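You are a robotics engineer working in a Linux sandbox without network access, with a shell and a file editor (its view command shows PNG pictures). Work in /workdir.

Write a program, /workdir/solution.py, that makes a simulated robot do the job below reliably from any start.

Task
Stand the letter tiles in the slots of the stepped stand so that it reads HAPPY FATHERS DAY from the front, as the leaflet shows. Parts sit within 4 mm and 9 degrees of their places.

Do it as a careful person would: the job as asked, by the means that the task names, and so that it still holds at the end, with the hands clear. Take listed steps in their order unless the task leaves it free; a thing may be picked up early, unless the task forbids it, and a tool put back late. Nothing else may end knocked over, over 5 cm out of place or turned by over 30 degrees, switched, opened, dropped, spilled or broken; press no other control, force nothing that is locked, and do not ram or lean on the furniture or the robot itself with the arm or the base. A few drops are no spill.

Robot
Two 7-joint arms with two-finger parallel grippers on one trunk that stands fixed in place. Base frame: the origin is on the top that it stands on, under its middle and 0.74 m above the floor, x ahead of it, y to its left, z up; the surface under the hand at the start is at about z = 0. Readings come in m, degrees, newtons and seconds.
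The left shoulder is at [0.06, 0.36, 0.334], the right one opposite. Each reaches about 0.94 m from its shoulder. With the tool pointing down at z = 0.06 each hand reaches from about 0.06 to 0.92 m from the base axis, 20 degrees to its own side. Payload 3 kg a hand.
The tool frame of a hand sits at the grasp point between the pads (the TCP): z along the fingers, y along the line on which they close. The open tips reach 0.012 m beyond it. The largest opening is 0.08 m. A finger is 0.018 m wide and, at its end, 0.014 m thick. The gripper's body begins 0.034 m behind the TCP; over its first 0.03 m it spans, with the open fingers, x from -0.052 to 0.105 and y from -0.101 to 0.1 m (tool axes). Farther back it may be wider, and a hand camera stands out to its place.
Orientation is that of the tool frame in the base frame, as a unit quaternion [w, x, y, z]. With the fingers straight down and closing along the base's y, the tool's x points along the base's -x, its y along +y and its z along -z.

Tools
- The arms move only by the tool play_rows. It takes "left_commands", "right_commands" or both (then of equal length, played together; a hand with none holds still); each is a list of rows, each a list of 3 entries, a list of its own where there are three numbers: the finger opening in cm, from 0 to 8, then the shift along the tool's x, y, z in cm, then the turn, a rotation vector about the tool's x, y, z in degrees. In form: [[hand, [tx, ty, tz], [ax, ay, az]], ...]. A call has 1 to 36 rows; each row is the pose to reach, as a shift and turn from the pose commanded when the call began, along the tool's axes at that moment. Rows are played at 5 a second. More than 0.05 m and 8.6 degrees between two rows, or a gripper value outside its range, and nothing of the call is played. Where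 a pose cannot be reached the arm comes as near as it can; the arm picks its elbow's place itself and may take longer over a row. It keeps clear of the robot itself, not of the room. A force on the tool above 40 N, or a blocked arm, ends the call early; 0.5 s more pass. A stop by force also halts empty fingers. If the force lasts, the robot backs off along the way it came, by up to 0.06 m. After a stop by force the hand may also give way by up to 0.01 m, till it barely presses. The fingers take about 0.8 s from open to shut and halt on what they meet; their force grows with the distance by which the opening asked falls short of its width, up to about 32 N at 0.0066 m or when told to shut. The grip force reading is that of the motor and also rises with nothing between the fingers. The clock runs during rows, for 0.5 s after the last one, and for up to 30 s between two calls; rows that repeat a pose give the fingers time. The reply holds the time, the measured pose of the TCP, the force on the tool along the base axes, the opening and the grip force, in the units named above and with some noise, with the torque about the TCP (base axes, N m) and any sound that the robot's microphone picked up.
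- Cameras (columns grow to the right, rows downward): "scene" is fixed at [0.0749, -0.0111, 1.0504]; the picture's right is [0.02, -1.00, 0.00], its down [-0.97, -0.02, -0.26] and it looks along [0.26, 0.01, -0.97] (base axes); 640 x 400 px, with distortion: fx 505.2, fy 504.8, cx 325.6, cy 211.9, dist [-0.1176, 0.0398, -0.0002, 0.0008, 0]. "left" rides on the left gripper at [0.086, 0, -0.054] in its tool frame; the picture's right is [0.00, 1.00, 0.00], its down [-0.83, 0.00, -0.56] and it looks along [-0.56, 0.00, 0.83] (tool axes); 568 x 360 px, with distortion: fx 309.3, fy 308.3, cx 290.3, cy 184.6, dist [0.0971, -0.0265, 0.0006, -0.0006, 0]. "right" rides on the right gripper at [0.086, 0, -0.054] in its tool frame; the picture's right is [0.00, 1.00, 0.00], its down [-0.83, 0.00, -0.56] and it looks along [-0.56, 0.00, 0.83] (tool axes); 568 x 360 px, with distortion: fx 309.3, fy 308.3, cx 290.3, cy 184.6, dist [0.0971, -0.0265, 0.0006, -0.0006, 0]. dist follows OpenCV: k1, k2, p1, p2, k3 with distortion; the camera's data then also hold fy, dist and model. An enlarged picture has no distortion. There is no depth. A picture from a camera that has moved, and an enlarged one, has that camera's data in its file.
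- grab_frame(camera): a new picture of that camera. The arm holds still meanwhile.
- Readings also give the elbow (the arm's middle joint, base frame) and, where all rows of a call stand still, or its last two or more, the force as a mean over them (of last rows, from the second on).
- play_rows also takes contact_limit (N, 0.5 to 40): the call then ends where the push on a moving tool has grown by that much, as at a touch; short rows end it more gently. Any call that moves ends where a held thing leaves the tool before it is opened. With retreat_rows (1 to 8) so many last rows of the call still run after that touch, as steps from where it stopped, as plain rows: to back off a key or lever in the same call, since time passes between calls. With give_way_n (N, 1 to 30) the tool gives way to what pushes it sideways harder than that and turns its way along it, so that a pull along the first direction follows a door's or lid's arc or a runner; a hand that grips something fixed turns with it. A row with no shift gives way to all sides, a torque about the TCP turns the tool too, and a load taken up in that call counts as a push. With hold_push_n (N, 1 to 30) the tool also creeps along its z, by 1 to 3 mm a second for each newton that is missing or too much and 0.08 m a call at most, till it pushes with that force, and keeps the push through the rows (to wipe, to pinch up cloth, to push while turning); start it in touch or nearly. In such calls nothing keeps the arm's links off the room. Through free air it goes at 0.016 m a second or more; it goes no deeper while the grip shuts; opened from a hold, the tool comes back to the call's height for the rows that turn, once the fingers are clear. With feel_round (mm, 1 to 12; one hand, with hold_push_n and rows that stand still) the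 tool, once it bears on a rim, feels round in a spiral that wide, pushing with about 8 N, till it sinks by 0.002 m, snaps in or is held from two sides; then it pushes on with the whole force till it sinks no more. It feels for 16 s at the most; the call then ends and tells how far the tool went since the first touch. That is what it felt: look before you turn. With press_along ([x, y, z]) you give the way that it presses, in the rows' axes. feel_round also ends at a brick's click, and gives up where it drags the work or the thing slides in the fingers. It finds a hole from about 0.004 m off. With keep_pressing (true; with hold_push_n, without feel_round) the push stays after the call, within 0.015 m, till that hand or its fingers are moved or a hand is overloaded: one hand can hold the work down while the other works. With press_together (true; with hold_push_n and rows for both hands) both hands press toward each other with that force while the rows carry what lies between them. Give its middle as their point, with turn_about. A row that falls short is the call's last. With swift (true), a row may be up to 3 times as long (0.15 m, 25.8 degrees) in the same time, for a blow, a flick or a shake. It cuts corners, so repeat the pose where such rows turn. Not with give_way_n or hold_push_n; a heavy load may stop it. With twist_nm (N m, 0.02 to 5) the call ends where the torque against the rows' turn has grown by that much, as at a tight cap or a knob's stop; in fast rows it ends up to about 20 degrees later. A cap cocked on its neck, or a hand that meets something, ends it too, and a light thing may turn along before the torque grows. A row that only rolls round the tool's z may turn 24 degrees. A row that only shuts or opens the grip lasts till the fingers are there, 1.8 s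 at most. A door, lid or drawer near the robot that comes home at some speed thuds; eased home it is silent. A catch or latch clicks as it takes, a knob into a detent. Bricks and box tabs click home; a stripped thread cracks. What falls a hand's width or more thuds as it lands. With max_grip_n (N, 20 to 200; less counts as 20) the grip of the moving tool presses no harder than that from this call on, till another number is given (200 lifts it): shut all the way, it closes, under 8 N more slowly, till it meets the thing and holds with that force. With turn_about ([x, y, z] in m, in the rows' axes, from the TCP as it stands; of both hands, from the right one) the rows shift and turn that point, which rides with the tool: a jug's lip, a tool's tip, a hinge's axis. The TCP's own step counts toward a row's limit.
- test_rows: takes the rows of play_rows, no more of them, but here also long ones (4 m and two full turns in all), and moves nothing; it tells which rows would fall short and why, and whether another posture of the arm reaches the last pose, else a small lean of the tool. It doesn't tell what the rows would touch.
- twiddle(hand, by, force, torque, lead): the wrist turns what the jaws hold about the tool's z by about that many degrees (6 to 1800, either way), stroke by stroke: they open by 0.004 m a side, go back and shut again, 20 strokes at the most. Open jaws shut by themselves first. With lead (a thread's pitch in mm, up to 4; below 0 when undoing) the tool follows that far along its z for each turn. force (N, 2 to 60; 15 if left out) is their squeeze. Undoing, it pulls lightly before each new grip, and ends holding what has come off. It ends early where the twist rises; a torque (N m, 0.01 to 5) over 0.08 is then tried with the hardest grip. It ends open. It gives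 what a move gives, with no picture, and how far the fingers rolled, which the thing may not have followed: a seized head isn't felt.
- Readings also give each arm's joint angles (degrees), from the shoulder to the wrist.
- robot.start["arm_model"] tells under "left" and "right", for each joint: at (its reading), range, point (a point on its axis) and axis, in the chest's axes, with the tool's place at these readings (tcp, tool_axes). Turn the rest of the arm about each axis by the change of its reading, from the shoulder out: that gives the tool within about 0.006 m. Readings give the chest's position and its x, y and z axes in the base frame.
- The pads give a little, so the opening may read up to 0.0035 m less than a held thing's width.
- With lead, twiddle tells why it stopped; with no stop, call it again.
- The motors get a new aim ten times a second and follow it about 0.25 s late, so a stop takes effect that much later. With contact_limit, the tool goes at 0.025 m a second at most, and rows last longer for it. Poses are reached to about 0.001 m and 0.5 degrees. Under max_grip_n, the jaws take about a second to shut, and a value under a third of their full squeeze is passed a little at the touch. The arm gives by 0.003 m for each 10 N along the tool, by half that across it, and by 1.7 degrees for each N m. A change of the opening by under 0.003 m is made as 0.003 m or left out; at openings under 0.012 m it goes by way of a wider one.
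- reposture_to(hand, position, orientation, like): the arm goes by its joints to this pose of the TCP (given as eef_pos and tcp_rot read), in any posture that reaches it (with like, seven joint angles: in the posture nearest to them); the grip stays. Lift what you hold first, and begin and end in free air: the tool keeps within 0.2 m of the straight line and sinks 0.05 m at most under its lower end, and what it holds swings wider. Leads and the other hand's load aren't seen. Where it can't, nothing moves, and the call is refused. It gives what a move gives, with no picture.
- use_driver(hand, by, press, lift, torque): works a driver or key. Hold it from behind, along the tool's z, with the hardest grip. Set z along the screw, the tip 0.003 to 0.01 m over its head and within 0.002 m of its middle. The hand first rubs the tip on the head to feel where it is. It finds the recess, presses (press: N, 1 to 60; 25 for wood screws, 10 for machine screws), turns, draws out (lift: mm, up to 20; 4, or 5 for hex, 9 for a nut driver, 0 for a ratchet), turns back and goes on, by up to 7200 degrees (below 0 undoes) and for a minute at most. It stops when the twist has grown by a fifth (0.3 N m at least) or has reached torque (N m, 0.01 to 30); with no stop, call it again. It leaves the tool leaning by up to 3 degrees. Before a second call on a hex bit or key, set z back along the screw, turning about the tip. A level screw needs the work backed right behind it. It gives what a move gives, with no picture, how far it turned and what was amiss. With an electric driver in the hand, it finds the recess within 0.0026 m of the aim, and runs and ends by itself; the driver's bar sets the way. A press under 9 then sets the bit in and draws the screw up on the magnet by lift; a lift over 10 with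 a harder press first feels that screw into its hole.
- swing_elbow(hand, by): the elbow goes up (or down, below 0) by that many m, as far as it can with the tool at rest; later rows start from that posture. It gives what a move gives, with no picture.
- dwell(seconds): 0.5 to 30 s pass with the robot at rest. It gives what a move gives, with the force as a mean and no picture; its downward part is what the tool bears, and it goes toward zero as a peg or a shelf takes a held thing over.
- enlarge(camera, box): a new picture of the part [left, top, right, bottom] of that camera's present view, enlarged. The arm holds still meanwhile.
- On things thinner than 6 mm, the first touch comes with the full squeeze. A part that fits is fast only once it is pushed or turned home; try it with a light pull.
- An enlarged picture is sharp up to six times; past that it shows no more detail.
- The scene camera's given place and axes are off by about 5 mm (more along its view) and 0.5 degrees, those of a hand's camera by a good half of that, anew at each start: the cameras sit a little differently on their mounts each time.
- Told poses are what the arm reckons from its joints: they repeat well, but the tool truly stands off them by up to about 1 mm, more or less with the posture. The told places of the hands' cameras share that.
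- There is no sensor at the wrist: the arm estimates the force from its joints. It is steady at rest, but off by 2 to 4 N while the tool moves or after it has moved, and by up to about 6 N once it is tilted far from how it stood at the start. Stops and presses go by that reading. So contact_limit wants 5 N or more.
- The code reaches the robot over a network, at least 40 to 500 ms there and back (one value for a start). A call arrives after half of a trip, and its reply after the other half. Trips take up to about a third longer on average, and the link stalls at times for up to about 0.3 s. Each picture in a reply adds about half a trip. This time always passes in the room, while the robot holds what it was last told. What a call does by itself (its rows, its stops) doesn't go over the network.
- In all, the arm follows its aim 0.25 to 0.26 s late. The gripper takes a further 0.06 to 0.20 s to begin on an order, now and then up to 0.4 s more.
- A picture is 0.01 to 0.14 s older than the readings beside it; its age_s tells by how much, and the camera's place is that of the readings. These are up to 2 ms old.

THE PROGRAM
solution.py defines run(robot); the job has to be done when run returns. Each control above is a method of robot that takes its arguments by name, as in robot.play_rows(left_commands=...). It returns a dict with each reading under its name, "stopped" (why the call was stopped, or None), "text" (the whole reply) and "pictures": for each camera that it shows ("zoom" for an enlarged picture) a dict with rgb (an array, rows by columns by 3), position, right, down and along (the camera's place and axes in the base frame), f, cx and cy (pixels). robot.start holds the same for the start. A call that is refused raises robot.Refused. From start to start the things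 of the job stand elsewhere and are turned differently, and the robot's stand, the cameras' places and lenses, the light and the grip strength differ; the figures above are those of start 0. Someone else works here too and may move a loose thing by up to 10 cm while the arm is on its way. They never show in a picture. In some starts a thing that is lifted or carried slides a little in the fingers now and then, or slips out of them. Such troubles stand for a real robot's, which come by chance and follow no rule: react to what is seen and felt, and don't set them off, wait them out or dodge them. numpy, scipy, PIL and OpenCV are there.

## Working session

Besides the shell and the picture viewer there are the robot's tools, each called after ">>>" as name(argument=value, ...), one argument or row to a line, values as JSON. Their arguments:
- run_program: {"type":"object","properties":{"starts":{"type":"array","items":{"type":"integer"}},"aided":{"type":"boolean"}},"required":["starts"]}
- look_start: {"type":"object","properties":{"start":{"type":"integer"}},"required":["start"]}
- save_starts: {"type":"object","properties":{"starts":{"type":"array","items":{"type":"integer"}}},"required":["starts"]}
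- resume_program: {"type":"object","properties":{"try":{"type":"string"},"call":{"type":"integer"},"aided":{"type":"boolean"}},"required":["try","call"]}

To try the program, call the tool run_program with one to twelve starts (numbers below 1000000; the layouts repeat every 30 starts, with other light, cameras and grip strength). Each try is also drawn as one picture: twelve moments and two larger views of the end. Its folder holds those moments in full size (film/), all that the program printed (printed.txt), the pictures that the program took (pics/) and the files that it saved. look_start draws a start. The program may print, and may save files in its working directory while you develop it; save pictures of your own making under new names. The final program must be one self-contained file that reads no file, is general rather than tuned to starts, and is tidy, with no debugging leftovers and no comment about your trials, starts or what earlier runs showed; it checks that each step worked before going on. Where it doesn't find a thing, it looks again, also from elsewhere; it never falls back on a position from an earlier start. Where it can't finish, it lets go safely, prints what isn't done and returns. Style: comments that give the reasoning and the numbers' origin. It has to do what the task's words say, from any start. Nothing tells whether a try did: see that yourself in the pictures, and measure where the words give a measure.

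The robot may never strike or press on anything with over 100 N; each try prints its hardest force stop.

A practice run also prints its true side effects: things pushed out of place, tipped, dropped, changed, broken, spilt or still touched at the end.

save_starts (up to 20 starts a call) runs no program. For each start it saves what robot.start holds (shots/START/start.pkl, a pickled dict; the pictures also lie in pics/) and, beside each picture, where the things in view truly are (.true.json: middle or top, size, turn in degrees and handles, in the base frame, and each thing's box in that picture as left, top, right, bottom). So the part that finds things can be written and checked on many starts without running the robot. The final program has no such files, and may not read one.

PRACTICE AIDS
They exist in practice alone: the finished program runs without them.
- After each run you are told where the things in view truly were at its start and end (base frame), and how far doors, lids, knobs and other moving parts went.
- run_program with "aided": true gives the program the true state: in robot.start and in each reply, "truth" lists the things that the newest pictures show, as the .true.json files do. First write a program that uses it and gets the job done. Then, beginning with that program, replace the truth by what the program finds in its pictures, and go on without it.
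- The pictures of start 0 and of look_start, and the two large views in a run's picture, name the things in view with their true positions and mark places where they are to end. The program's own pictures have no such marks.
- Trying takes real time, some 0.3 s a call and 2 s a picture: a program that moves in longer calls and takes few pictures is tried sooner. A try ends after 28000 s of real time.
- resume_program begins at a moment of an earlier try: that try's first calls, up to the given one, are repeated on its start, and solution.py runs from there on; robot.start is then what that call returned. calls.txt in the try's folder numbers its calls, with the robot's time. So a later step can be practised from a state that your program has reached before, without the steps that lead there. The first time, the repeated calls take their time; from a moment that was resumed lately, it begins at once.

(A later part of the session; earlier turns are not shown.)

>>> run_program(
  starts=[222,223,224,225,226,227,228,229,232,233,251,249],
)

```text
start 222: the program ran to its end; ended at 816 s after 440 calls; force stops 0; side effects: none; picture: runs/035_start222/film.png
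truly, at the start (base frame, m): letter stand middle [0.367, 0.083, 0.039], turned -177.0 degrees; letter tile middle [0.25, 0.218, 0.027], turned -90.0 degrees; letter tile middle [0.335, -0.301, 0.027], turned -90.0 degrees; letter tile middle [0.42, 0.311, 0.027], turned -90.0 degrees; letter tile middle [0.25, -0.27, 0.027], turned -90.0 degrees; letter tile middle [0.25, 0.28, 0.027], turned -90.0 degrees; letter tile middle [0.25, -0.208, 0.027], turned -90.0 degrees; letter tile middle [0.335, 0.218, 0.027], turned -90.0 degrees; letter tile middle [0.335, -0.239, 0.027], turned -90.0 degrees; letter tile middle [0.335, 0.28, 0.027], turned -90.0 degrees; letter tile middle [0.42, -0.239, 0.027], turned -90.0 degrees; letter tile middle [0.335, 0.342, 0.027], turned -90.0 degrees; letter tile middle [0.25, -0.332, 0.027], turned -90.0 degrees; letter tile middle [0.42, 0.249, 0.027], turned -90.0 degrees; letter tile middle [0.25, 0.342, 0.027], turned -90.0 degrees; letter tile middle [0.42, -0.301, 0.027], turned -90.0 degrees
truly, at the end (base frame, m): letter stand middle [0.367, 0.083, 0.039], turned -177.0 degrees; letter tile middle [0.449, 0.05, 0.089], turned -177.0 degrees; letter tile middle [0.364, 0.137, 0.033], turned -177.0 degrees; letter tile middle [0.369, 0.046, 0.089], turned -177.0 degrees; letter tile middle [0.329, 0.044, 0.089], turned -177.0 degrees; letter tile middle [0.289, 0.041, 0.089], turned -177.0 degrees; letter tile middle [0.486, 0.098, 0.061], turned -177.0 degrees; letter tile middle [0.447, 0.095, 0.061], turned -177.0 degrees; letter tile middle [0.407, 0.094, 0.061], turned -177.0 degrees; letter tile middle [0.367, 0.091, 0.061], turned -177.0 degrees; letter tile middle [0.327, 0.089, 0.061], turned -177.0 degrees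; letter tile middle [0.287, 0.087, 0.061], turned -177.0 degrees; letter tile middle [0.246, 0.085, 0.061], turned -177.0 degrees; letter tile middle [0.404, 0.139, 0.033], turned -177.0 degrees; letter tile middle [0.409, 0.047, 0.089], turned -177.0 degrees; letter tile middle [0.324, 0.135, 0.033], turned -177.0 degrees
The stand reads HAPPY FATHERS DAY

start 223: the program ran to its end; ended at 774 s after 454 calls; force stops 0; side effects: none; picture: runs/035_start223/film.png
truly, at the start (base frame, m): letter stand middle [0.336, 0.011, 0.039], turned -98.0 degrees; letter tile middle [0.25, 0.218, 0.027], turned -90.0 degrees; letter tile middle [0.335, -0.301, 0.027], turned -90.0 degrees; letter tile middle [0.42, 0.311, 0.027], turned -90.0 degrees; letter tile middle [0.25, -0.27, 0.027], turned -90.0 degrees; letter tile middle [0.25, 0.28, 0.027], turned -90.0 degrees; letter tile middle [0.25, -0.208, 0.027], turned -90.0 degrees; letter tile middle [0.335, 0.218, 0.027], turned -90.0 degrees; letter tile middle [0.335, -0.239, 0.027], turned -90.0 degrees; letter tile middle [0.335, 0.28, 0.027], turned -90.0 degrees; letter tile middle [0.42, -0.239, 0.027], turned -90.0 degrees; letter tile middle [0.335, 0.342, 0.027], turned -90.0 degrees; letter tile middle [0.25, -0.332, 0.027], turned -90.0 degrees; letter tile middle [0.42, 0.249, 0.027], turned -90.0 degrees; letter tile middle [0.25, 0.342, 0.027], turned -90.0 degrees; letter tile middle [0.42, -0.301, 0.027], turned -90.0 degrees
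truly, at the end (base frame, m): letter stand middle [0.336, 0.011, 0.039], turned -98.0 degrees; letter tile middle [0.328, 0.013, 0.061], turned -98.0 degrees; letter tile middle [0.338, 0.091, 0.061], turned -98.0 degrees; letter tile middle [0.368, -0.034, 0.089], turned -98.0 degrees; letter tile middle [0.374, 0.006, 0.089], turned -97.0 degrees; letter tile middle [0.363, -0.073, 0.089], turned -98.0 degrees; letter tile middle [0.344, 0.131, 0.061], turned -98.0 degrees; letter tile middle [0.282, 0.019, 0.033], turned -99.0 degrees; letter tile middle [0.333, 0.052, 0.061], turned -99.0 degrees; letter tile middle [0.384, 0.085, 0.089], turned -98.0 degrees; letter tile middle [0.323, -0.027, 0.061], turned -98.0 degrees; letter tile middle [0.317, -0.067, 0.061], turned -98.0 degrees; letter tile middle [0.311, -0.107, 0.061], turned -98.0 degrees; letter tile middle [0.287, 0.058, 0.033], turned -96.0 degrees; letter tile middle [0.379, 0.046, 0.089], turned -98.0 degrees; letter tile middle [0.277, -0.022, 0.033], turned -98.0 degrees
The stand reads HAPPY FATHERS DAY

start 224: the program ran to its end; ended at 699 s after 443 calls; force stops 0; side effects: none; picture: runs/035_start224/film.png
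truly, at the start (base frame, m): letter stand middle [0.368, 0.005, 0.039], turned -85.0 degrees; letter tile middle [0.25, 0.218, 0.027], turned -90.0 degrees; letter tile middle [0.335, -0.301, 0.027], turned -90.0 degrees; letter tile middle [0.42, 0.311, 0.027], turned -90.0 degrees; letter tile middle [0.25, -0.27, 0.027], turned -90.0 degrees; letter tile middle [0.25, 0.28, 0.027], turned -90.0 degrees; letter tile middle [0.25, -0.208, 0.027], turned -90.0 degrees; letter tile middle [0.335, 0.218, 0.027], turned -90.0 degrees; letter tile middle [0.335, -0.239, 0.027], turned -90.0 degrees; letter tile middle [0.335, 0.28, 0.027], turned -90.0 degrees; letter tile middle [0.42, -0.239, 0.027], turned -90.0 degrees; letter tile middle [0.335, 0.342, 0.027], turned -90.0 degrees; letter tile middle [0.25, -0.332, 0.027], turned -90.0 degrees; letter tile middle [0.42, 0.249, 0.027], turned -90.0 degrees; letter tile middle [0.25, 0.342, 0.027], turned -90.0 degrees; letter tile middle [0.42, -0.301, 0.027], turned -90.0 degrees
truly, at the end (base frame, m): letter stand middle [0.368, 0.005, 0.039], turned -85.0 degrees; letter tile middle [0.36, 0.004, 0.061], turned -86.0 degrees; letter tile middle [0.354, 0.083, 0.061], turned -86.0 degrees; letter tile middle [0.409, -0.032, 0.089], turned -85.0 degrees; letter tile middle [0.406, 0.007, 0.089], turned -86.0 degrees; letter tile middle [0.412, -0.072, 0.089], turned -85.0 degrees; letter tile middle [0.351, 0.123, 0.061], turned -85.0 degrees; letter tile middle [0.314, 0.0, 0.033], turned -86.0 degrees; letter tile middle [0.357, 0.044, 0.061], turned -85.0 degrees; letter tile middle [0.4, 0.088, 0.089], turned -86.0 degrees; letter tile middle [0.363, -0.036, 0.061], turned -85.0 degrees; letter tile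 middle [0.366, -0.075, 0.061], turned -85.0 degrees; letter tile middle [0.369, -0.116, 0.061], turned -85.0 degrees; letter tile middle [0.311, 0.041, 0.033], turned -85.0 degrees; letter tile middle [0.403, 0.047, 0.089], turned -85.0 degrees; letter tile middle [0.318, -0.039, 0.033], turned -85.0 degrees
The stand reads HAPPY FATHERS DAY

start 225: the program ran to its end; ended at 968 s after 487 calls; force stops 0; side effects: none; picture: runs/035_start225/film.png
truly, at the start (base frame, m): letter stand middle [0.336, -0.001, 0.039], turned 53.0 degrees; letter tile middle [0.25, 0.218, 0.027], turned -90.0 degrees; letter tile middle [0.335, -0.301, 0.027], turned -90.0 degrees; letter tile middle [0.42, 0.311, 0.027], turned -90.0 degrees; letter tile middle [0.25, -0.27, 0.027], turned -90.0 degrees; letter tile middle [0.25, 0.28, 0.027], turned -90.0 degrees; letter tile middle [0.25, -0.208, 0.027], turned -90.0 degrees; letter tile middle [0.335, 0.218, 0.027], turned -90.0 degrees; letter tile middle [0.335, -0.239, 0.027], turned -90.0 degrees; letter tile middle [0.335, 0.28, 0.027], turned -90.0 degrees; letter tile middle [0.42, -0.239, 0.027], turned -90.0 degrees; letter tile middle [0.335, 0.342, 0.027], turned -90.0 degrees; letter tile middle [0.25, -0.332, 0.027], turned -90.0 degrees; letter tile middle [0.42, 0.249, 0.027], turned -90.0 degrees; letter tile middle [0.25, 0.342, 0.027], turned -90.0 degrees; letter tile middle [0.42, -0.301, 0.027], turned -90.0 degrees
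truly, at the end (base frame, m): letter stand middle [0.336, -0.002, 0.039], turned 52.0 degrees; letter tile middle [0.257, -0.043, 0.089], turned 52.0 degrees; letter tile middle [0.378, -0.035, 0.033], turned 52.0 degrees; letter tile middle [0.33, 0.053, 0.089], turned 53.0 degrees; letter tile middle [0.306, 0.022, 0.089], turned 52.0 degrees; letter tile middle [0.354, 0.084, 0.089], turned 53.0 degrees; letter tile middle [0.269, -0.102, 0.061], turned 52.0 degrees; letter tile middle [0.293, -0.071, 0.061], turned 52.0 degrees; letter tile middle [0.317, -0.038, 0.061], turned 53.0 degrees; letter tile middle [0.342, -0.007, 0.061], turned 52.0 degrees; letter tile middle [0.366, 0.025, 0.061], turned 53.0 degrees; letter tile middle [0.391, 0.057, 0.061], turned 53.0 degrees; letter tile middle [0.415, 0.088, 0.061], turned 53.0 degrees; letter tile middle [0.354, -0.067, 0.033], turned 52.0 degrees; letter tile middle [0.282, -0.01, 0.089], turned 52.0 degrees; letter tile middle [0.403, -0.003, 0.033], turned 52.0 degrees
The stand reads HAPPY FATHERS DAY

start 226: the program ran to its end; ended at 782 s after 452 calls; force stops 0; side effects: none; picture: runs/035_start226/film.png
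truly, at the start (base frame, m): letter stand middle [0.309, -0.042, 0.039], turned -140.0 degrees; letter tile middle [0.25, 0.168, 0.027], turned -90.0 degrees; letter tile middle [0.335, -0.351, 0.027], turned -90.0 degrees; letter tile middle [0.42, 0.261, 0.027], turned -90.0 degrees; letter tile middle [0.25, -0.32, 0.027], turned -90.0 degrees; letter tile middle [0.25, 0.23, 0.027], turned -90.0 degrees; letter tile middle [0.25, -0.258, 0.027], turned -90.0 degrees; letter tile middle [0.335, 0.168, 0.027], turned -90.0 degrees; letter tile middle [0.335, -0.289, 0.027], turned -90.0 degrees; letter tile middle [0.335, 0.23, 0.027], turned -90.0 degrees; letter tile middle [0.42, -0.289, 0.027], turned -90.0 degrees; letter tile middle [0.335, 0.292, 0.027], turned -90.0 degrees; letter tile middle [0.25, -0.382, 0.027], turned -90.0 degrees; letter tile middle [0.42, 0.199, 0.027], turned -90.0 degrees; letter tile middle [0.25, 0.292, 0.027], turned -90.0 degrees; letter tile middle [0.42, -0.351, 0.027], turned -90.0 degrees
truly, at the end (base frame, m): letter stand middle [0.309, -0.042, 0.039], turned -140.0 degrees; letter tile middle [0.304, -0.036, 0.061], turned -140.0 degrees; letter tile middle [0.365, 0.016, 0.061], turned -140.0 degrees; letter tile middle [0.303, -0.097, 0.089], turned -140.0 degrees; letter tile middle [0.333, -0.071, 0.089], turned -140.0 degrees; letter tile middle [0.273, -0.122, 0.089], turned -140.0 degrees; letter tile middle [0.396, 0.041, 0.061], turned -140.0 degrees; letter tile middle [0.275, 0.0, 0.033], turned -140.0 degrees; letter tile middle [0.335, -0.009, 0.061], turned -140.0 degrees; letter tile middle [0.395, -0.02, 0.089], turned -140.0 degrees; letter tile middle [0.274, -0.061, 0.061], turned -140.0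 degrees; letter tile middle [0.243, -0.087, 0.061], turned -140.0 degrees; letter tile middle [0.213, -0.112, 0.061], turned -140.0 degrees; letter tile middle [0.306, 0.025, 0.033], turned -140.0 degrees; letter tile middle [0.365, -0.045, 0.089], turned -140.0 degrees; letter tile middle [0.245, -0.026, 0.033], turned -140.0 degrees
The stand reads HAPPY FATHERS DAY

start 227: the program ran to its end; ended at 1063 s after 493 calls; force stops 0; side effects: none; picture: runs/035_start227/film.png
truly, at the start (base frame, m): letter stand middle [0.363, -0.046, 0.039], turned 70.0 degrees; letter tile middle [0.25, 0.168, 0.027], turned -90.0 degrees; letter tile middle [0.335, -0.351, 0.027], turned -90.0 degrees; letter tile middle [0.42, 0.261, 0.027], turned -90.0 degrees; letter tile middle [0.25, -0.32, 0.027], turned -90.0 degrees; letter tile middle [0.25, 0.23, 0.027], turned -90.0 degrees; letter tile middle [0.25, -0.258, 0.027], turned -90.0 degrees; letter tile middle [0.335, 0.168, 0.027], turned -90.0 degrees; letter tile middle [0.335, -0.289, 0.027], turned -90.0 degrees; letter tile middle [0.335, 0.23, 0.027], turned -90.0 degrees; letter tile middle [0.42, -0.289, 0.027], turned -90.0 degrees; letter tile middle [0.335, 0.292, 0.027], turned -90.0 degrees; letter tile middle [0.25, -0.382, 0.027], turned -90.0 degrees; letter tile middle [0.42, 0.199, 0.027], turned -90.0 degrees; letter tile middle [0.25, 0.292, 0.027], turned -90.0 degrees; letter tile middle [0.42, -0.351, 0.027], turned -90.0 degrees
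truly, at the end (base frame, m): letter stand middle [0.363, -0.046, 0.039], turned 70.0 degrees; letter tile middle [0.3, -0.108, 0.089], turned 69.0 degrees; letter tile middle [0.414, -0.065, 0.033], turned 69.0 degrees; letter tile middle [0.341, 0.005, 0.089], turned 70.0 degrees; letter tile middle [0.328, -0.033, 0.089], turned 69.0 degrees; letter tile middle [0.428, -0.027, 0.033], turned 70.0 degrees; letter tile middle [0.329, -0.161, 0.061], turned 70.0 degrees; letter tile middle [0.343, -0.123, 0.061], turned 69.0 degrees; letter tile middle [0.357, -0.087, 0.061], turned 70.0 degrees; letter tile middle [0.371, -0.049, 0.061], turned 69.0 degrees; letter tile middle [0.385, -0.011, 0.061], turned 70.0 degrees; letter tile middle [0.399, 0.026, 0.061], turned 70.0 degrees; letter tile middle [0.413, 0.064, 0.061], turned 69.0 degrees; letter tile middle [0.4, -0.102, 0.033], turned 70.0 degrees; letter tile middle [0.314, -0.07, 0.089], turned 69.0 degrees; letter tile middle [0.356, 0.042, 0.089], turned 70.0 degrees
The stand reads HAPPY FATHERS DAY

start 228: the program ran to its end; ended at 684 s after 434 calls; force stops 0; side effects: none; picture: runs/035_start228/film.png
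truly, at the start (base frame, m): letter stand middle [0.326, 0.014, 0.039], turned -96.0 degrees; letter tile middle [0.25, 0.218, 0.027], turned -90.0 degrees; letter tile middle [0.335, -0.301, 0.027], turned -90.0 degrees; letter tile middle [0.42, 0.311, 0.027], turned -90.0 degrees; letter tile middle [0.25, -0.27, 0.027], turned -90.0 degrees; letter tile middle [0.25, 0.28, 0.027], turned -90.0 degrees; letter tile middle [0.25, -0.208, 0.027], turned -90.0 degrees; letter tile middle [0.335, 0.218, 0.027], turned -90.0 degrees; letter tile middle [0.335, -0.239, 0.027], turned -90.0 degrees; letter tile middle [0.335, 0.28, 0.027], turned -90.0 degrees; letter tile middle [0.42, -0.239, 0.027], turned -90.0 degrees; letter tile middle [0.335, 0.342, 0.027], turned -90.0 degrees; letter tile middle [0.25, -0.332, 0.027], turned -90.0 degrees; letter tile middle [0.42, 0.249, 0.027], turned -90.0 degrees; letter tile middle [0.25, 0.342, 0.027], turned -90.0 degrees; letter tile middle [0.42, -0.301, 0.027], turned -90.0 degrees
truly, at the end (base frame, m): letter stand middle [0.326, 0.014, 0.039], turned -96.0 degrees; letter tile middle [0.373, 0.09, 0.089], turned -97.0 degrees; letter tile middle [0.327, 0.094, 0.061], turned -96.0 degrees; letter tile middle [0.36, -0.03, 0.089], turned -97.0 degrees; letter tile middle [0.364, 0.01, 0.089], turned -96.0 degrees; letter tile middle [0.355, -0.07, 0.089], turned -96.0 degrees; letter tile middle [0.332, 0.134, 0.061], turned -97.0 degrees; letter tile middle [0.273, 0.02, 0.033], turned -97.0 degrees; letter tile middle [0.323, 0.054, 0.061], turned -96.0 degrees; letter tile middle [0.319, 0.014, 0.061], turned -97.0 degrees; letter tile middle [0.314, -0.025, 0.061], turned -97.0 degrees; letter tile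 middle [0.309, -0.065, 0.061], turned -96.0 degrees; letter tile middle [0.305, -0.104, 0.061], turned -96.0 degrees; letter tile middle [0.277, 0.06, 0.033], turned -96.0 degrees; letter tile middle [0.368, 0.049, 0.089], turned -97.0 degrees; letter tile middle [0.268, -0.02, 0.033], turned -96.0 degrees
The stand reads HAPPY FATHERS DAY

start 229: the program ran to its end; ended at 710 s after 438 calls; force stops 0; side effects: none; picture: runs/035_start229/film.png
truly, at the start (base frame, m): letter stand middle [0.321, -0.006, 0.039], turned -82.0 degrees; letter tile middle [0.25, 0.218, 0.027], turned -90.0 degrees; letter tile middle [0.335, -0.301, 0.027], turned -90.0 degrees; letter tile middle [0.42, 0.311, 0.027], turned -90.0 degrees; letter tile middle [0.25, -0.27, 0.027], turned -90.0 degrees; letter tile middle [0.25, 0.28, 0.027], turned -90.0 degrees; letter tile middle [0.25, -0.208, 0.027], turned -90.0 degrees; letter tile middle [0.335, 0.218, 0.027], turned -90.0 degrees; letter tile middle [0.335, -0.239, 0.027], turned -90.0 degrees; letter tile middle [0.335, 0.28, 0.027], turned -90.0 degrees; letter tile middle [0.42, -0.239, 0.027], turned -90.0 degrees; letter tile middle [0.335, 0.342, 0.027], turned -90.0 degrees; letter tile middle [0.25, -0.332, 0.027], turned -90.0 degrees; letter tile middle [0.42, 0.249, 0.027], turned -90.0 degrees; letter tile middle [0.25, 0.342, 0.027], turned -90.0 degrees; letter tile middle [0.42, -0.301, 0.027], turned -90.0 degrees
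truly, at the end (base frame, m): letter stand middle [0.321, -0.006, 0.039], turned -82.0 degrees; letter tile middle [0.348, 0.079, 0.089], turned -83.0 degrees; letter tile middle [0.302, 0.073, 0.061], turned -83.0 degrees; letter tile middle [0.363, -0.04, 0.089], turned -83.0 degrees; letter tile middle [0.359, 0.0, 0.089], turned -82.0 degrees; letter tile middle [0.369, -0.08, 0.089], turned -82.0 degrees; letter tile middle [0.298, 0.112, 0.061], turned -82.0 degrees; letter tile middle [0.267, -0.013, 0.033], turned -82.0 degrees; letter tile middle [0.308, 0.034, 0.061], turned -82.0 degrees; letter tile middle [0.313, -0.006, 0.061], turned -82.0 degrees; letter tile middle [0.319, -0.046, 0.061], turned -82.0 degrees; letter tile middle [0.323, -0.086, 0.061], turned -82.0 degrees; letter tile middle [0.328, -0.125, 0.061], turned -82.0 degrees; letter tile middle [0.263, 0.027, 0.033], turned -82.0 degrees; letter tile middle [0.353, 0.039, 0.089], turned -83.0 degrees; letter tile middle [0.273, -0.052, 0.033], turned -83.0 degrees
The stand reads HAPPY FATHERS DAY

start 232: the program ran to its end; ended at 1036 s after 526 calls; force stops 0; side effects: none; picture: runs/035_start232/film.png
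truly, at the start (base frame, m): letter stand middle [0.343, 0.039, 0.039], turned 82.0 degrees; letter tile middle [0.2, 0.268, 0.027], turned -90.0 degrees; letter tile middle [0.285, -0.251, 0.027], turned -90.0 degrees; letter tile middle [0.37, 0.361, 0.027], turned -90.0 degrees; letter tile middle [0.2, -0.22, 0.027], turned -90.0 degrees; letter tile middle [0.2, 0.33, 0.027], turned -90.0 degrees; letter tile middle [0.2, -0.158, 0.027], turned -90.0 degrees; letter tile middle [0.285, 0.268, 0.027], turned -90.0 degrees; letter tile middle [0.285, -0.189, 0.027], turned -90.0 degrees; letter tile middle [0.285, 0.33, 0.027], turned -90.0 degrees; letter tile middle [0.37, -0.189, 0.027], turned -90.0 degrees; letter tile middle [0.285, 0.392, 0.027], turned -90.0 degrees; letter tile middle [0.2, -0.282, 0.027], turned -90.0 degrees; letter tile middle [0.37, 0.299, 0.027], turned -90.0 degrees; letter tile middle [0.2, 0.392, 0.027], turned -90.0 degrees; letter tile middle [0.37, -0.251, 0.027], turned -90.0 degrees
truly, at the end (base frame, m): letter stand middle [0.343, 0.039, 0.039], turned 82.0 degrees; letter tile middle [0.294, -0.035, 0.089], turned 82.0 degrees; letter tile middle [0.339, -0.042, 0.061], turned 82.0 degrees; letter tile middle [0.312, 0.083, 0.089], turned 82.0 degrees; letter tile middle [0.305, 0.045, 0.089], turned 82.0 degrees; letter tile middle [0.317, 0.123, 0.089], turned 81.0 degrees; letter tile middle [0.333, -0.081, 0.061], turned 81.0 degrees; letter tile middle [0.3, 0.005, 0.089], turned 82.0 degrees; letter tile middle [0.345, -0.003, 0.061], turned 81.0 degrees; letter tile middle [0.351, 0.037, 0.061], turned 82.0 degrees; letter tile middle [0.357, 0.077, 0.061], turned 81.0 degrees; letter tile middle [0.362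, 0.116, 0.061], turned 82.0 degrees; letter tile middle [0.368, 0.156, 0.061], turned 82.0 degrees; letter tile middle [0.39, -0.008, 0.033], turned 82.0 degrees; letter tile middle [0.396, 0.03, 0.033], turned 82.0 degrees; letter tile middle [0.402, 0.07, 0.033], turned 82.0 degrees
FATHERS, letter 2: the A needs another grip
The stand reads HAPPY FATHERS DAY

start 233: the program ran to its end; ended at 6528 s after 9426 calls; force stops 0; side effects: none; picture: runs/035_start233/film.png
truly, at the start (base frame, m): letter stand middle [0.241, 0.05, 0.039], turned -104.0 degrees; letter tile middle [0.2, 0.268, 0.027], turned -90.0 degrees; letter tile middle [0.285, -0.251, 0.027], turned -90.0 degrees; letter tile middle [0.37, 0.361, 0.027], turned -90.0 degrees; letter tile middle [0.2, -0.22, 0.027], turned -90.0 degrees; letter tile middle [0.2, 0.33, 0.027], turned -90.0 degrees; letter tile middle [0.2, -0.158, 0.027], turned -90.0 degrees; letter tile middle [0.285, 0.268, 0.027], turned -90.0 degrees; letter tile middle [0.285, -0.189, 0.027], turned -90.0 degrees; letter tile middle [0.285, 0.33, 0.027], turned -90.0 degrees; letter tile middle [0.37, -0.189, 0.027], turned -90.0 degrees; letter tile middle [0.285, 0.392, 0.027], turned -90.0 degrees; letter tile middle [0.2, -0.282, 0.027], turned -90.0 degrees; letter tile middle [0.37, 0.299, 0.027], turned -90.0 degrees; letter tile middle [0.2, 0.392, 0.027], turned -90.0 degrees; letter tile middle [0.37, -0.251, 0.027], turned -90.0 degrees
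truly, at the end (base frame, m): letter stand middle [0.241, 0.05, 0.039], turned -104.0 degrees; letter tile middle [0.298, 0.118, 0.089], turned -105.0 degrees; letter tile middle [0.288, 0.079, 0.089], turned -104.0 degrees; letter tile middle [0.278, 0.04, 0.089], turned -104.0 degrees; letter tile middle [0.268, 0.001, 0.089], turned -104.0 degrees; letter tile middle [0.259, -0.037, 0.089], turned -104.0 degrees; letter tile middle [0.263, 0.167, 0.061], turned -104.0 degrees; letter tile middle [0.214, -0.026, 0.061], turned -105.0 degrees; letter tile middle [0.204, -0.065, 0.061], turned -104.0 degrees; letter tile middle [0.235, 0.561, 0.006], turned -2.0 degrees; star shape middle [0.256, 0.521, 0.007], turned -60.0 degrees; star shape middle [0.332, 0.545, 0.007], turned -76.0 degrees; window disc middle [0.263, 0.593, 0.008], turned 91.0 degrees; flame shape middle [0.189, 0.577, 0.007], turned -69.0 degrees; window disc middle [0.31, 0.623, 0.008], turned 90.0 degrees; window disc middle [0.255, 0.648, 0.008], turned 90.0 degrees
DAY, letter 2: the tile left the fingers
DAY, letter 2: the hand met something on its way to the A
DAY, letter 2: the hand met something on its way to the A
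DAY, letter 2: the hand met something on its way to the A
DAY, letter 2: the hand met something on its way to the A
DAY, letter 2: the hand met something on its way to the A
DAY, letter 2: the hand met something on its way to the A
DAY, letter 2: the hand met something on its way to the A
DAY, letter 2: the hand met something on its way to the A
DAY, letter 2: the arm stopped on its way
DAY, letter 2: the hand met something on its way to the A
DAY, letter 2: the hand met something on its way to the A
DAY, letter 2: the hand met something on its way to the A
DAY, letter 2: the arm stopped on its way
DAY, letter 2: the left arm has no way out
DAY, letter 2: the left arm has no way out
DAY, letter 2: the left arm has no way out
DAY, letter 2: the left arm has no way out
DAY, letter 2: the left arm has no way out
DAY, letter 2: the left arm has no way out
DAY, letter 2: the left arm has no way out
DAY, letter 2: the left arm has no way out
DAY, letter 2: the left arm has no way out
DAY, letter 2: the left arm has no way out
DAY, letter 2: the left arm has no way out
DAY, letter 2: the left arm has no way out
DAY, letter 2: the left arm has no way out
DAY, letter 2: the left arm has no way out
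DAY, letter 2: the left arm has no way out
DAY, letter 2: the left arm has no way out
DAY, letter 2: the left arm has no way out
DAY, letter 2: the left arm has no way out
DAY, letter 2: the left arm has no way out
DAY, letter 2: the left arm has no way out
DAY, letter 2: the left arm has no way out
DAY, letter 2: the left arm has no way out
DAY, letter 2: the left arm has no way out
DAY, letter 2: the left arm has no way out
DAY, letter 2: the left arm has no way out
DAY, letter 2: the left arm has no way out
DAY, letter 2: the left arm has no way out
DAY, letter 2: the left arm has no way out
DAY, letter 2: the left arm has no way out
DAY, letter 2: the left arm has no way out
DAY, letter 2: the left arm has no way out
Stopped: the left arm has no way out
Stopped: the left arm has no way out
Not in place: A of DAY

start 251: the program ran to its end; ended at 1316 s after 628 calls; force stops 0; side effects: none; picture: runs/035_start251/film.png
truly, at the start (base frame, m): letter stand middle [0.27, 0.034, 0.039], turned 18.0 degrees; letter tile middle [0.2, 0.268, 0.027], turned -90.0 degrees; letter tile middle [0.285, -0.251, 0.027], turned -90.0 degrees; letter tile middle [0.37, 0.361, 0.027], turned -90.0 degrees; letter tile middle [0.2, -0.22, 0.027], turned -90.0 degrees; letter tile middle [0.2, 0.33, 0.027], turned -90.0 degrees; letter tile middle [0.2, -0.158, 0.027], turned -90.0 degrees; letter tile middle [0.285, 0.268, 0.027], turned -90.0 degrees; letter tile middle [0.285, -0.189, 0.027], turned -90.0 degrees; letter tile middle [0.285, 0.33, 0.027], turned -90.0 degrees; letter tile middle [0.37, -0.189, 0.027], turned -90.0 degrees; letter tile middle [0.285, 0.392, 0.027], turned -90.0 degrees; letter tile middle [0.2, -0.282,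 0.027], turned -90.0 degrees; letter tile middle [0.37, 0.299, 0.027], turned -90.0 degrees; letter tile middle [0.2, 0.392, 0.027], turned -90.0 degrees; letter tile middle [0.37, -0.251, 0.027], turned -90.0 degrees
truly, at the end (base frame, m): letter stand middle [0.27, 0.034, 0.039], turned 18.0 degrees; letter tile middle [0.182, 0.045, 0.089], turned 18.0 degrees; letter tile middle [0.221, 0.058, 0.089], turned 18.0 degrees; letter tile middle [0.297, 0.082, 0.089], turned 18.0 degrees; letter tile middle [0.259, 0.07, 0.089], turned 18.0 degrees; letter tile middle [0.334, 0.095, 0.089], turned 18.0 degrees; letter tile middle [0.159, -0.011, 0.061], turned 18.0 degrees; letter tile middle [0.197, 0.001, 0.061], turned 18.0 degrees; letter tile middle [0.235, 0.013, 0.061], turned 18.0 degrees; letter tile middle [0.273, 0.026, 0.061], turned 19.0 degrees; letter tile middle [0.311, 0.039, 0.061], turned 19.0 degrees; letter tile middle [0.349, 0.051, 0.061], turned 19.0 degrees; letter tile middle [0.387, 0.064, 0.061], turned 19.0 degrees; letter tile middle [0.249, -0.03, 0.033], turned 18.0 degrees; letter tile middle [0.288, -0.017, 0.033], turned 18.0 degrees; letter tile middle [0.325, -0.005, 0.033], turned 18.0 degrees
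HAPPY, letter 4: the tile left the fingers
The stand reads HAPPY FATHERS DAY

start 249: the program ran to its end; ended at 909 s after 448 calls; force stops 0; side effects: none; picture: runs/035_start249/film.png
truly, at the start (base frame, m): letter stand middle [0.305, 0.037, 0.039], turned -159.0 degrees; letter tile middle [0.25, 0.218, 0.027], turned -90.0 degrees; letter tile middle [0.335, -0.301, 0.027], turned -90.0 degrees; letter tile middle [0.42, 0.311, 0.027], turned -90.0 degrees; letter tile middle [0.25, -0.27, 0.027], turned -90.0 degrees; letter tile middle [0.25, 0.28, 0.027], turned -90.0 degrees; letter tile middle [0.25, -0.208, 0.027], turned -90.0 degrees; letter tile middle [0.335, 0.218, 0.027], turned -90.0 degrees; letter tile middle [0.335, -0.239, 0.027], turned -90.0 degrees; letter tile middle [0.335, 0.28, 0.027], turned -90.0 degrees; letter tile middle [0.42, -0.239, 0.027], turned -90.0 degrees; letter tile middle [0.335, 0.342, 0.027], turned -90.0 degrees; letter tile middle [0.25, -0.332, 0.027], turned -90.0 degrees; letter tile middle [0.42, 0.249, 0.027], turned -90.0 degrees; letter tile middle [0.25, 0.342, 0.027], turned -90.0 degrees; letter tile middle [0.42, -0.301, 0.027], turned -90.0 degrees
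truly, at the end (base frame, m): letter stand middle [0.305, 0.037, 0.039], turned -159.0 degrees; letter tile middle [0.303, 0.045, 0.061], turned -159.0 degrees; letter tile middle [0.376, 0.073, 0.061], turned -159.0 degrees; letter tile middle [0.319, 0.001, 0.089], turned -159.0 degrees; letter tile middle [0.282, -0.014, 0.089], turned -158.0 degrees; letter tile middle [0.244, -0.028, 0.089], turned -158.0 degrees; letter tile middle [0.414, 0.088, 0.061], turned -158.0 degrees; letter tile middle [0.285, 0.087, 0.033], turned -159.0 degrees; letter tile middle [0.34, 0.058, 0.061], turned -158.0 degrees; letter tile middle [0.393, 0.03, 0.089], turned -159.0 degrees; letter tile middle [0.265, 0.029, 0.061], turned -159.0 degrees; letter tile middle [0.228, 0.015, 0.061], turned -159.0 degrees; letter tile middle [0.191, 0.001, 0.061], turned -158.0 degrees; letter tile middle [0.323, 0.102, 0.033], turned -159.0 degrees; letter tile middle [0.357, 0.016, 0.089], turned -159.0 degrees; letter tile middle [0.248, 0.072, 0.033], turned -158.0 degrees
The stand reads HAPPY FATHERS DAY
```

```bash
cd /workdir && ls runs | tail -15 && ls runs/035_start233 | head && wc -l runs/035_start233/calls.txt && cat runs/035_start233/printed.txt | head -80
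```

```text
032_start221
033_start219
034_start206
035_start222
035_start223
035_start224
035_start225
035_start226
035_start227
035_start228
035_start229
035_start232
035_start233
035_start249
035_start251
calls.txt
film
film.png
pics
printed.txt
solution.py
9426 runs/035_start233/calls.txt
DAY, letter 2: the tile left the fingers
DAY, letter 2: the hand met something on its way to the A
DAY, letter 2: the hand met something on its way to the A
DAY, letter 2: the hand met something on its way to the A
DAY, letter 2: the hand met something on its way to the A
DAY, letter 2: the hand met something on its way to the A
DAY, letter 2: the hand met something on its way to the A
DAY, letter 2: the hand met something on its way to the A
DAY, letter 2: the hand met something on its way to the A
DAY, letter 2: the arm stopped on its way
DAY, letter 2: the hand met something on its way to the A
DAY, letter 2: the hand met something on its way to the A
DAY, letter 2: the hand met something on its way to the A
DAY, letter 2: the arm stopped on its way
DAY, letter 2: the left arm has no way out
DAY, letter 2: the left arm has no way out
DAY, letter 2: the left arm has no way out
DAY, letter 2: the left arm has no way out
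DAY, letter 2: the left arm has no way out
DAY, letter 2: the left arm has no way out
DAY, letter 2: the left arm has no way out
DAY, letter 2: the left arm has no way out
DAY, letter 2: the left arm has no way out
DAY, letter 2: the left arm has no way out
DAY, letter 2: the left arm has no way out
DAY, letter 2: the left arm has no way out
DAY, letter 2: the left arm has no way out
DAY, letter 2: the left arm has no way out
DAY, letter 2: the left arm has no way out
DAY, letter 2: the left arm has no way out
DAY, letter 2: the left arm has no way out
DAY, letter 2: the left arm has no way out
DAY, letter 2: the left arm has no way out
DAY, letter 2: the left arm has no way out
DAY, letter 2: the left arm has no way out
DAY, letter 2: the left arm has no way out
DAY, letter 2: the left arm has no way out
DAY, letter 2: the left arm has no way out
DAY, letter 2: the left arm has no way out
DAY, letter 2: the left arm has no way out
DAY, letter 2: the left arm has no way out
DAY, letter 2: the left arm has no way out
DAY, letter 2: the left arm has no way out
DAY, letter 2: the left arm has no way out
DAY, letter 2: the left arm has no way out
Stopped: the left arm has no way out
Stopped: the left arm has no way out
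Not in place: A of DAY
```

```bash
cd /workdir && wc -l src/*.py && cat src/60_arm.py
```

```text
    37 src/10_head.py
   162 src/20_geometry.py
   215 src/30_views.py
   160 src/40_room.py
   222 src/50_tiles.py
   113 src/55_scene.py
   267 src/60_arm.py
   187 src/70_plan.py
   597 src/80_job.py
  1960 total

# ------------------------------------------------------------------------------------- the arms

SIDES = ("left", "right")
UPPER_ARM, FOREARM = 0.3266, 0.3928             # these four lengths follow from the arm model
WRIST_OFFSET, WRIST_BEHIND = 0.088, 0.207
FOREARM_RADIUS = 0.125                          # with the bow on its side, which may point any way
CAMERA_AT, CAMERA_SLANT = np.array([0.086, 0.0, -0.054]), 34.0
CAMERA_AXIS = turn("y", -CAMERA_SLANT)[:, 2]
MIDDLE = np.array([0.38, 0.0, 0.0])             # of the part of the table that both arms reach
TRAVEL = 0.125                                  # 14 mm over the tiles of the top step
HIGH = 0.40                                     # clear over the leaflets
READY = np.array([0.33, 0.08, HIGH])            # where the left hand starts its moves
# Its place out of the other's way. Pointing ahead, the shoulder turns its slim side to the rack.
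PARK = np.array([0.30, 0.36, 0.75])
PALM = Boxes.spanning(
    (-0.025, 0.025, -0.101, 0.101, -0.055, -0.033), (-0.032, 0.032, -0.103, 0.103, -0.105, -0.055),
    (-0.052, -0.028, -0.018, 0.018, -0.081, -0.044), (0.025, 0.085, -0.015, 0.015, -0.092, -0.062),
    (-0.05, 0.05, -0.05, 0.05, -0.16, -0.1), (-0.065, 0.065, -0.065, 0.065, -0.27, -0.16),
) + Boxes(pose(turn("y", -CAMERA_SLANT), (0.093, 0, -0.065)), (0.013, 0.014, 0.013))


class Mishap(Exception):
    """A step didn't work. The message tells what was seen or felt."""


def fingers(narrow, wide):
    """The space that the fingers take while they move between two openings."""
    parts = ((0.009, 0.014, -0.006, 0.012), (0.0095, 0.02, -0.015, -0.006),
             (0.011, 0.027, -0.034, -0.015))        # half width, thickness, from z, to z
    return Boxes.spanning(*[(-x, x, side * narrow / 2, side * (wide / 2 + thick), z0, z1)
                            for x, thick, z0, z1 in parts for side in (-1, 1)])


def shoulder(side):
    return SHOULDER * [1, 1 if side == "left" else -1, 1]


def posture(side, tools):
    """Joints 4 to 7 (degrees) for tool poses, and points along the forearm, with the elbow up as
    the arm likes to hold it. Each angle of joint 7 gives the wrist a place and so the forearm a
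    direction; the right one is that at which the forearm is square to the axis of joint 6."""
    angles = np.arange(-225, 135, 4.0)
    x, y, z, at = np.moveaxis(tools[:, None, :3].astype(np.float32), 3, 0)
    cos, sin = (f(np.radians(angles))[:, None].astype(np.float32) for f in (np.cos, np.sin))
    offset = -cos * x - np.sign(shoulder(side)[1]) * sin * y
    wrist = at - WRIST_BEHIND * z - WRIST_OFFSET * offset - shoulder(side)
    far, flat = np.linalg.norm(wrist, axis=2), np.linalg.norm(wrist[..., :2], axis=2)
    out = wrist * [1, 1, 0] / flat[..., None]

    def corner(a, b, opposite):
        return np.arccos(np.clip((a * a + b * b - opposite * opposite) / (2 * a * b), -1, 1))

    # The elbow's crank sets the forearm's axis 12.1 degrees off the line from elbow to wrist,
    # and makes joint 4 read 26.7 degrees when the arm is stretched.
    slope = np.arctan2(wrist[..., 2], flat) - corner(FOREARM, far, UPPER_ARM) - np.radians(12.1)
    forearm = out * np.cos(slope)[..., None] + UP * np.sin(slope)[..., None]
    axis = np.cross(offset, z)
    skew = (forearm * axis).sum(2)
    joints = np.degrees([np.radians(206.7) - corner(UPPER_ARM, FOREARM, far),
                         np.arccos(np.clip((axis * np.cross(UP, out)).sum(2), -1, 1)),
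                         np.arctan2((forearm * offset).sum(2), (forearm * z).sum(2)),
                         np.radians(angles) + 0 * far])
    best = (np.arange(len(tools)),
            np.where(skew * np.roll(skew, -1, 1) <= 0, joints[1], np.inf).argmin(1))
    points = shoulder(side) + wrist[best] - np.multiply.outer((0, 0.1, 0.2), forearm[best])
    return joints[:, best[0], best[1]], points


def strain(side, tools, obstacles):
    """0 for poses that the arm reaches with ease, more near its limits, inf beyond them. Past
    about 160 degrees at joint 4 the arm comes close to itself and swings its elbow aside."""
    if len(tools) > 2000:
        return np.concatenate([strain(side, half, obstacles) for half in np.array_split(tools, 2)])
    (q4, q5, q6, q7), forearm = posture(side, tools)
    room = obstacles.distance(forearm).min(0) - FOREARM_RADIUS
    within = ((45 < q4) & (q4 < 166) & (q5 < 100) & (-22 < q6) & (q6 < 165)
              & (-198 < q7) & (q7 < 108) & (room > 0))
    return np.where(within, ramp(q4, 152, 166) + 0.3 * ramp(q4, 70, 45) + 0.5 * ramp(q5, 50, 100)
                    + 0.3 * ramp(q6, 5, -22) + 0.3 * ramp(abs(q7 + 45), 135, 153)
                    + 0.5 * ramp(room, 0.03, 0), np.inf)


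def line(start, goal, step=0.045, degrees=7.5):
    """Poses along the straight way, the start left out."""
    far, angle = difference(start, goal)
    count = int(max(far / step, angle / degrees)) + 1
    share = np.arange(1, count + 1)[:, None] / count
    return start @ nudge(share * step_of(inverse(start) @ goal))


def sweep(side, start, goal, step=0.045, degrees=7.5):
    """Like line, but the hand spins the way round that keeps joint 7 within its range. The
    orientation is split into a yaw and a lean, and each goes evenly from end to end."""
    ends = []
    for tool, q7 in zip((start, goal), posture(side, np.array([start, goal]))[0][3]):
        axis = np.cross(-UP, tool[:3, 2])
        lean = axis / np.sinc(np.arccos(np.clip(-tool[2, 2], -1, 1)) / np.pi)
        ahead = -Rotation.from_rotvec(-lean).apply(tool[:3, 0])
        out = tool[:3, 3] - shoulder(side)
        near = np.arctan2(out[1], out[0]) + np.sign(shoulder(side)[1]) * np.radians(q7)
        yaw = near + (np.arctan2(ahead[1], ahead[0]) - near + np.pi) % (2 * np.pi) - np.pi
        ends.append(np.r_[tool[:3, 3], lean, yaw])
    change = ends[1] - ends[0]
    count = int(max(np.linalg.norm(change[:3]) / step,
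                    np.degrees(np.linalg.norm(change[3:6]) + abs(change[6])) / degrees)) + 1
    way = ends[0] + np.arange(1, count + 1)[:, None] / count * change
    return nudge(way[:, :6]) @ pose(pointing_down(np.degrees(way[:, 6])))


class Arm:
    def __init__(self, robot, side):
        self.robot, self.side, self.camera = robot, side, Camera()
        self.note(robot.start)
        self.aim, self.opening = self.tool, 0.08    # what was last commanded
        self.grip = None                            # the width of the tile that is held
        self.load = Boxes()                         # that tile, in the tool's axes
        self.parked = False

    def note(self, reply):
        w, x, y, z = reply[f"{self.side}_tcp_rot"]
        self.tool = pose(Rotation.from_quat([x, y, z, w]).as_matrix(),
                         reply[f"{self.side}_eef_pos"])
        self.width = reply[f"{self.side}_grip_width"]
        self.joints, self.stopped = reply[f"{self.side}_joint angles"], reply.get("stopped")

    def photo(self):
        picture = self.robot.grab_frame(camera=self.side)["pictures"][self.side]
        # A millimetre wider than they are, as the camera's place is only that well known.
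        shape = fingers(self.width - 0.001, self.width + 0.002).moved(self.tool)
        return View(picture, self.camera, shape)

    def rows(self, path):
        rows, turned = [], np.zeros(3)
        for step in (step_of(inverse(self.aim) @ tool) for tool in path):
            # Past half a turn, the rotation vector goes on growing instead of jumping round.
            longer = step[3:] * (1 - 2 * np.pi / max(np.linalg.norm(step[3:]), 1e-9))
            turned = min(step[3:], longer, key=lambda vector: np.linalg.norm(vector - turned))
            rows.append([100 * self.opening, (100 * step[:3]).tolist(),
                         np.degrees(turned).tolist()])
        return {f"{self.side}_commands": rows}

    def reaches(self, path):
        return "fall short" not in self.robot.test_rows(**self.rows(path[:36]))["text"]

    def holds(self):
        """The pads give by up to 3.5 mm."""
        return self.grip is not None and -0.0045 < self.width - self.grip < 0.0015

    def arrive(self, reply, goal):
        """Take in the reply to a move; whether the hand got to its goal."""
        self.note(reply)
        far, angle = difference(self.tool, goal)
        arrived = not self.stopped and far < 0.003 and angle < 2
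        # Rows count from the commanded pose, which isn't told. Each arrival scatters by
        # 0.3 mm about it, so half of a miss is put down to a wrong idea of that pose.
        self.aim = goal @ nudge(step_of(inverse(goal) @ self.tool) / 2) if arrived else self.tool
        if self.grip and ("left the tool" in (self.stopped or "") or not self.holds()):
            self.grip = None
            raise Mishap("the tile left the fingers")
        return arrived

    def play(self, path, **options):
        """Follow the poses; False if that ended early. A call turns by 150 degrees at most."""
        parts = [path[first:first + 20] for first in range(0, len(path), 20)]
        return all(self.arrive(self.robot.play_rows(**self.rows(part), **options), part[-1])
                   for part in parts)

    def feel(self, *goals, limit=7):
        """Go straight to the poses, ready to stop at a touch. The force reading is off by up to
        4 N in motion, so the limit can't be much lower. At 11 mm a second even the bare palm
        meets wood softly."""
        path = [line(a, b, 0.0022, 2) for a, b in zip((self.aim,) + goals, goals)]
        return self.play(np.concatenate(path), contact_limit=limit)

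    def feel_round(self):
        """Let the held tile feel for its slot. The slot takes it from 0.6 mm off without that."""
        self.play(np.array([self.aim] * 2), hold_push_n=6, feel_round=3.5,
                  press_along=(-UP @ self.aim[:3, :3]).tolist())

    def set_fingers(self, opening):
        self.opening = opening
        self.play(np.array([self.aim] * 2))

    def shape(self):
        return PALM + fingers(self.width, max(self.width, self.opening)) + self.load

    def putting(self, frame, height=0.0):
        """The tool's pose that holds the tile that high over a pose."""
        return raised(frame, height) @ inverse(self.load.frames[0])

    def lifted(self, tool, shape, extra=0.0):
        """The pose straight above, at which the lowest point is at the height for travel."""
        return raised(tool, max(0, TRAVEL + extra - shape.moved(tool).corners()[:, 2].min()))

    def rise(self):
        self.play(line(self.aim, self.lifted(self.aim, self.shape()), 0.02))

    def way(self, start, goal, obstacles, shape):
        """Ways up, across and down that keep clear of the obstacles, as their four corners.
        Nothing on the table overhangs, so the space above a clear pose is clear."""
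        for extra in (0, 0.03, 0.08, 0.16, HIGH - TRAVEL):
            up, over = (self.lifted(tool, shape, extra) for tool in (start, goal))
            across = sweep(self.side, up, over, 0.02)
            if (shape.gap(across, obstacles).min() > 0.008 and shape.gap(across, ROBOT).min() > 0
                    and obstacles.distance(posture(self.side, across)[1]).min() > FOREARM_RADIUS):
                yield start, up, over, goal

    def path(self, corners, *pace):
        start, up, over, goal = corners
        legs = (line(start, up, *pace), sweep(self.side, up, over, *pace), line(over, goal, *pace))
        ends = zip(corners, corners[1:])
        return np.concatenate([leg for leg, (a, b) in zip(legs, ends) if not np.allclose(a, b)]
                              or [goal[None]])

    def route(self, start, goal, obstacles, shape, before=()):
        """The first way that the robot agrees to go (after the poses `before`), or None."""
        for corners in self.way(start, goal, obstacles, shape):
            if self.reaches(list(before) + list(self.path(corners, 0.15, 45))):
                return corners
        return None

    def go(self, goal, obstacles):
        """Travel to a pose in free air; False, with nothing moved, if there is no way. Things
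        may have been moved, so the hand feels its way down from the height of travel."""
        corners = self.route(self.aim, goal, obstacles, self.shape())
        if corners is None:
            return False
        safe = self.lifted(goal, self.shape())
        self.play(self.path(corners[:3] + (safe,)))
        if self.got_near(safe) and not np.allclose(safe, goal):
            self.feel(goal)
        if not self.got_near(goal):
            raise Mishap("the arm stopped on its way")
        return True

    def got_near(self, goal):
        """Near the ends of its reach the arm may miss a pose by some millimetres."""
        far, angle = difference(self.tool, goal)
        return not self.stopped and far < 0.008 and angle < 4

    def get_ready(self, obstacles):
        """Go to READY. Straight moves let the elbow drift, till the arm is caught between its
        joints' ends, so it is set upright there. Only there, high up and far from the wall, is it
        safe to go by the joints: the hand may swing 0.2 m off its line."""
        place = READY * np.sign(shoulder(self.side))
        ready, self.parked = pose(pointing_down(0), place), False
        for _ in range(12):
            way = place - self.aim[:3, 3]
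            nearer = [pose(at=way * (share, share, 1)) @ self.aim for share in (1, 0.6, 0.3)]
            if any(self.go(goal, obstacles) for goal in [ready] + nearer):
                break
            self.feel(pose(at=0.03 * way / max(np.linalg.norm(way), 0.03)) @ self.aim)
        if self.tool[2, 3] < HIGH - 0.1:
            raise Mishap(f"the {self.side} arm has no way out")
        q4, _, q6, q7 = posture(self.side, ready[None])[0][:, 0]
        upright = np.array([-yaw_of(READY - SHOULDER), -28, 0, q4, 0, q6, q7])
        if abs(upright - self.joints).max() > 15:
            x, y, z, w = Rotation.from_matrix(ready[:3, :3]).as_quat()
            reply = self.robot.reposture_to(hand=self.side, position=place.tolist(),
                                            orientation=[w, x, y, z], like=upright.tolist())
            self.arrive(reply, ready)

    def park(self, obstacles):
        self.get_ready(obstacles)
        place = PARK * np.sign(shoulder(self.side))
        self.parked = self.go(pose(pointing_down(0), place), obstacles)
```

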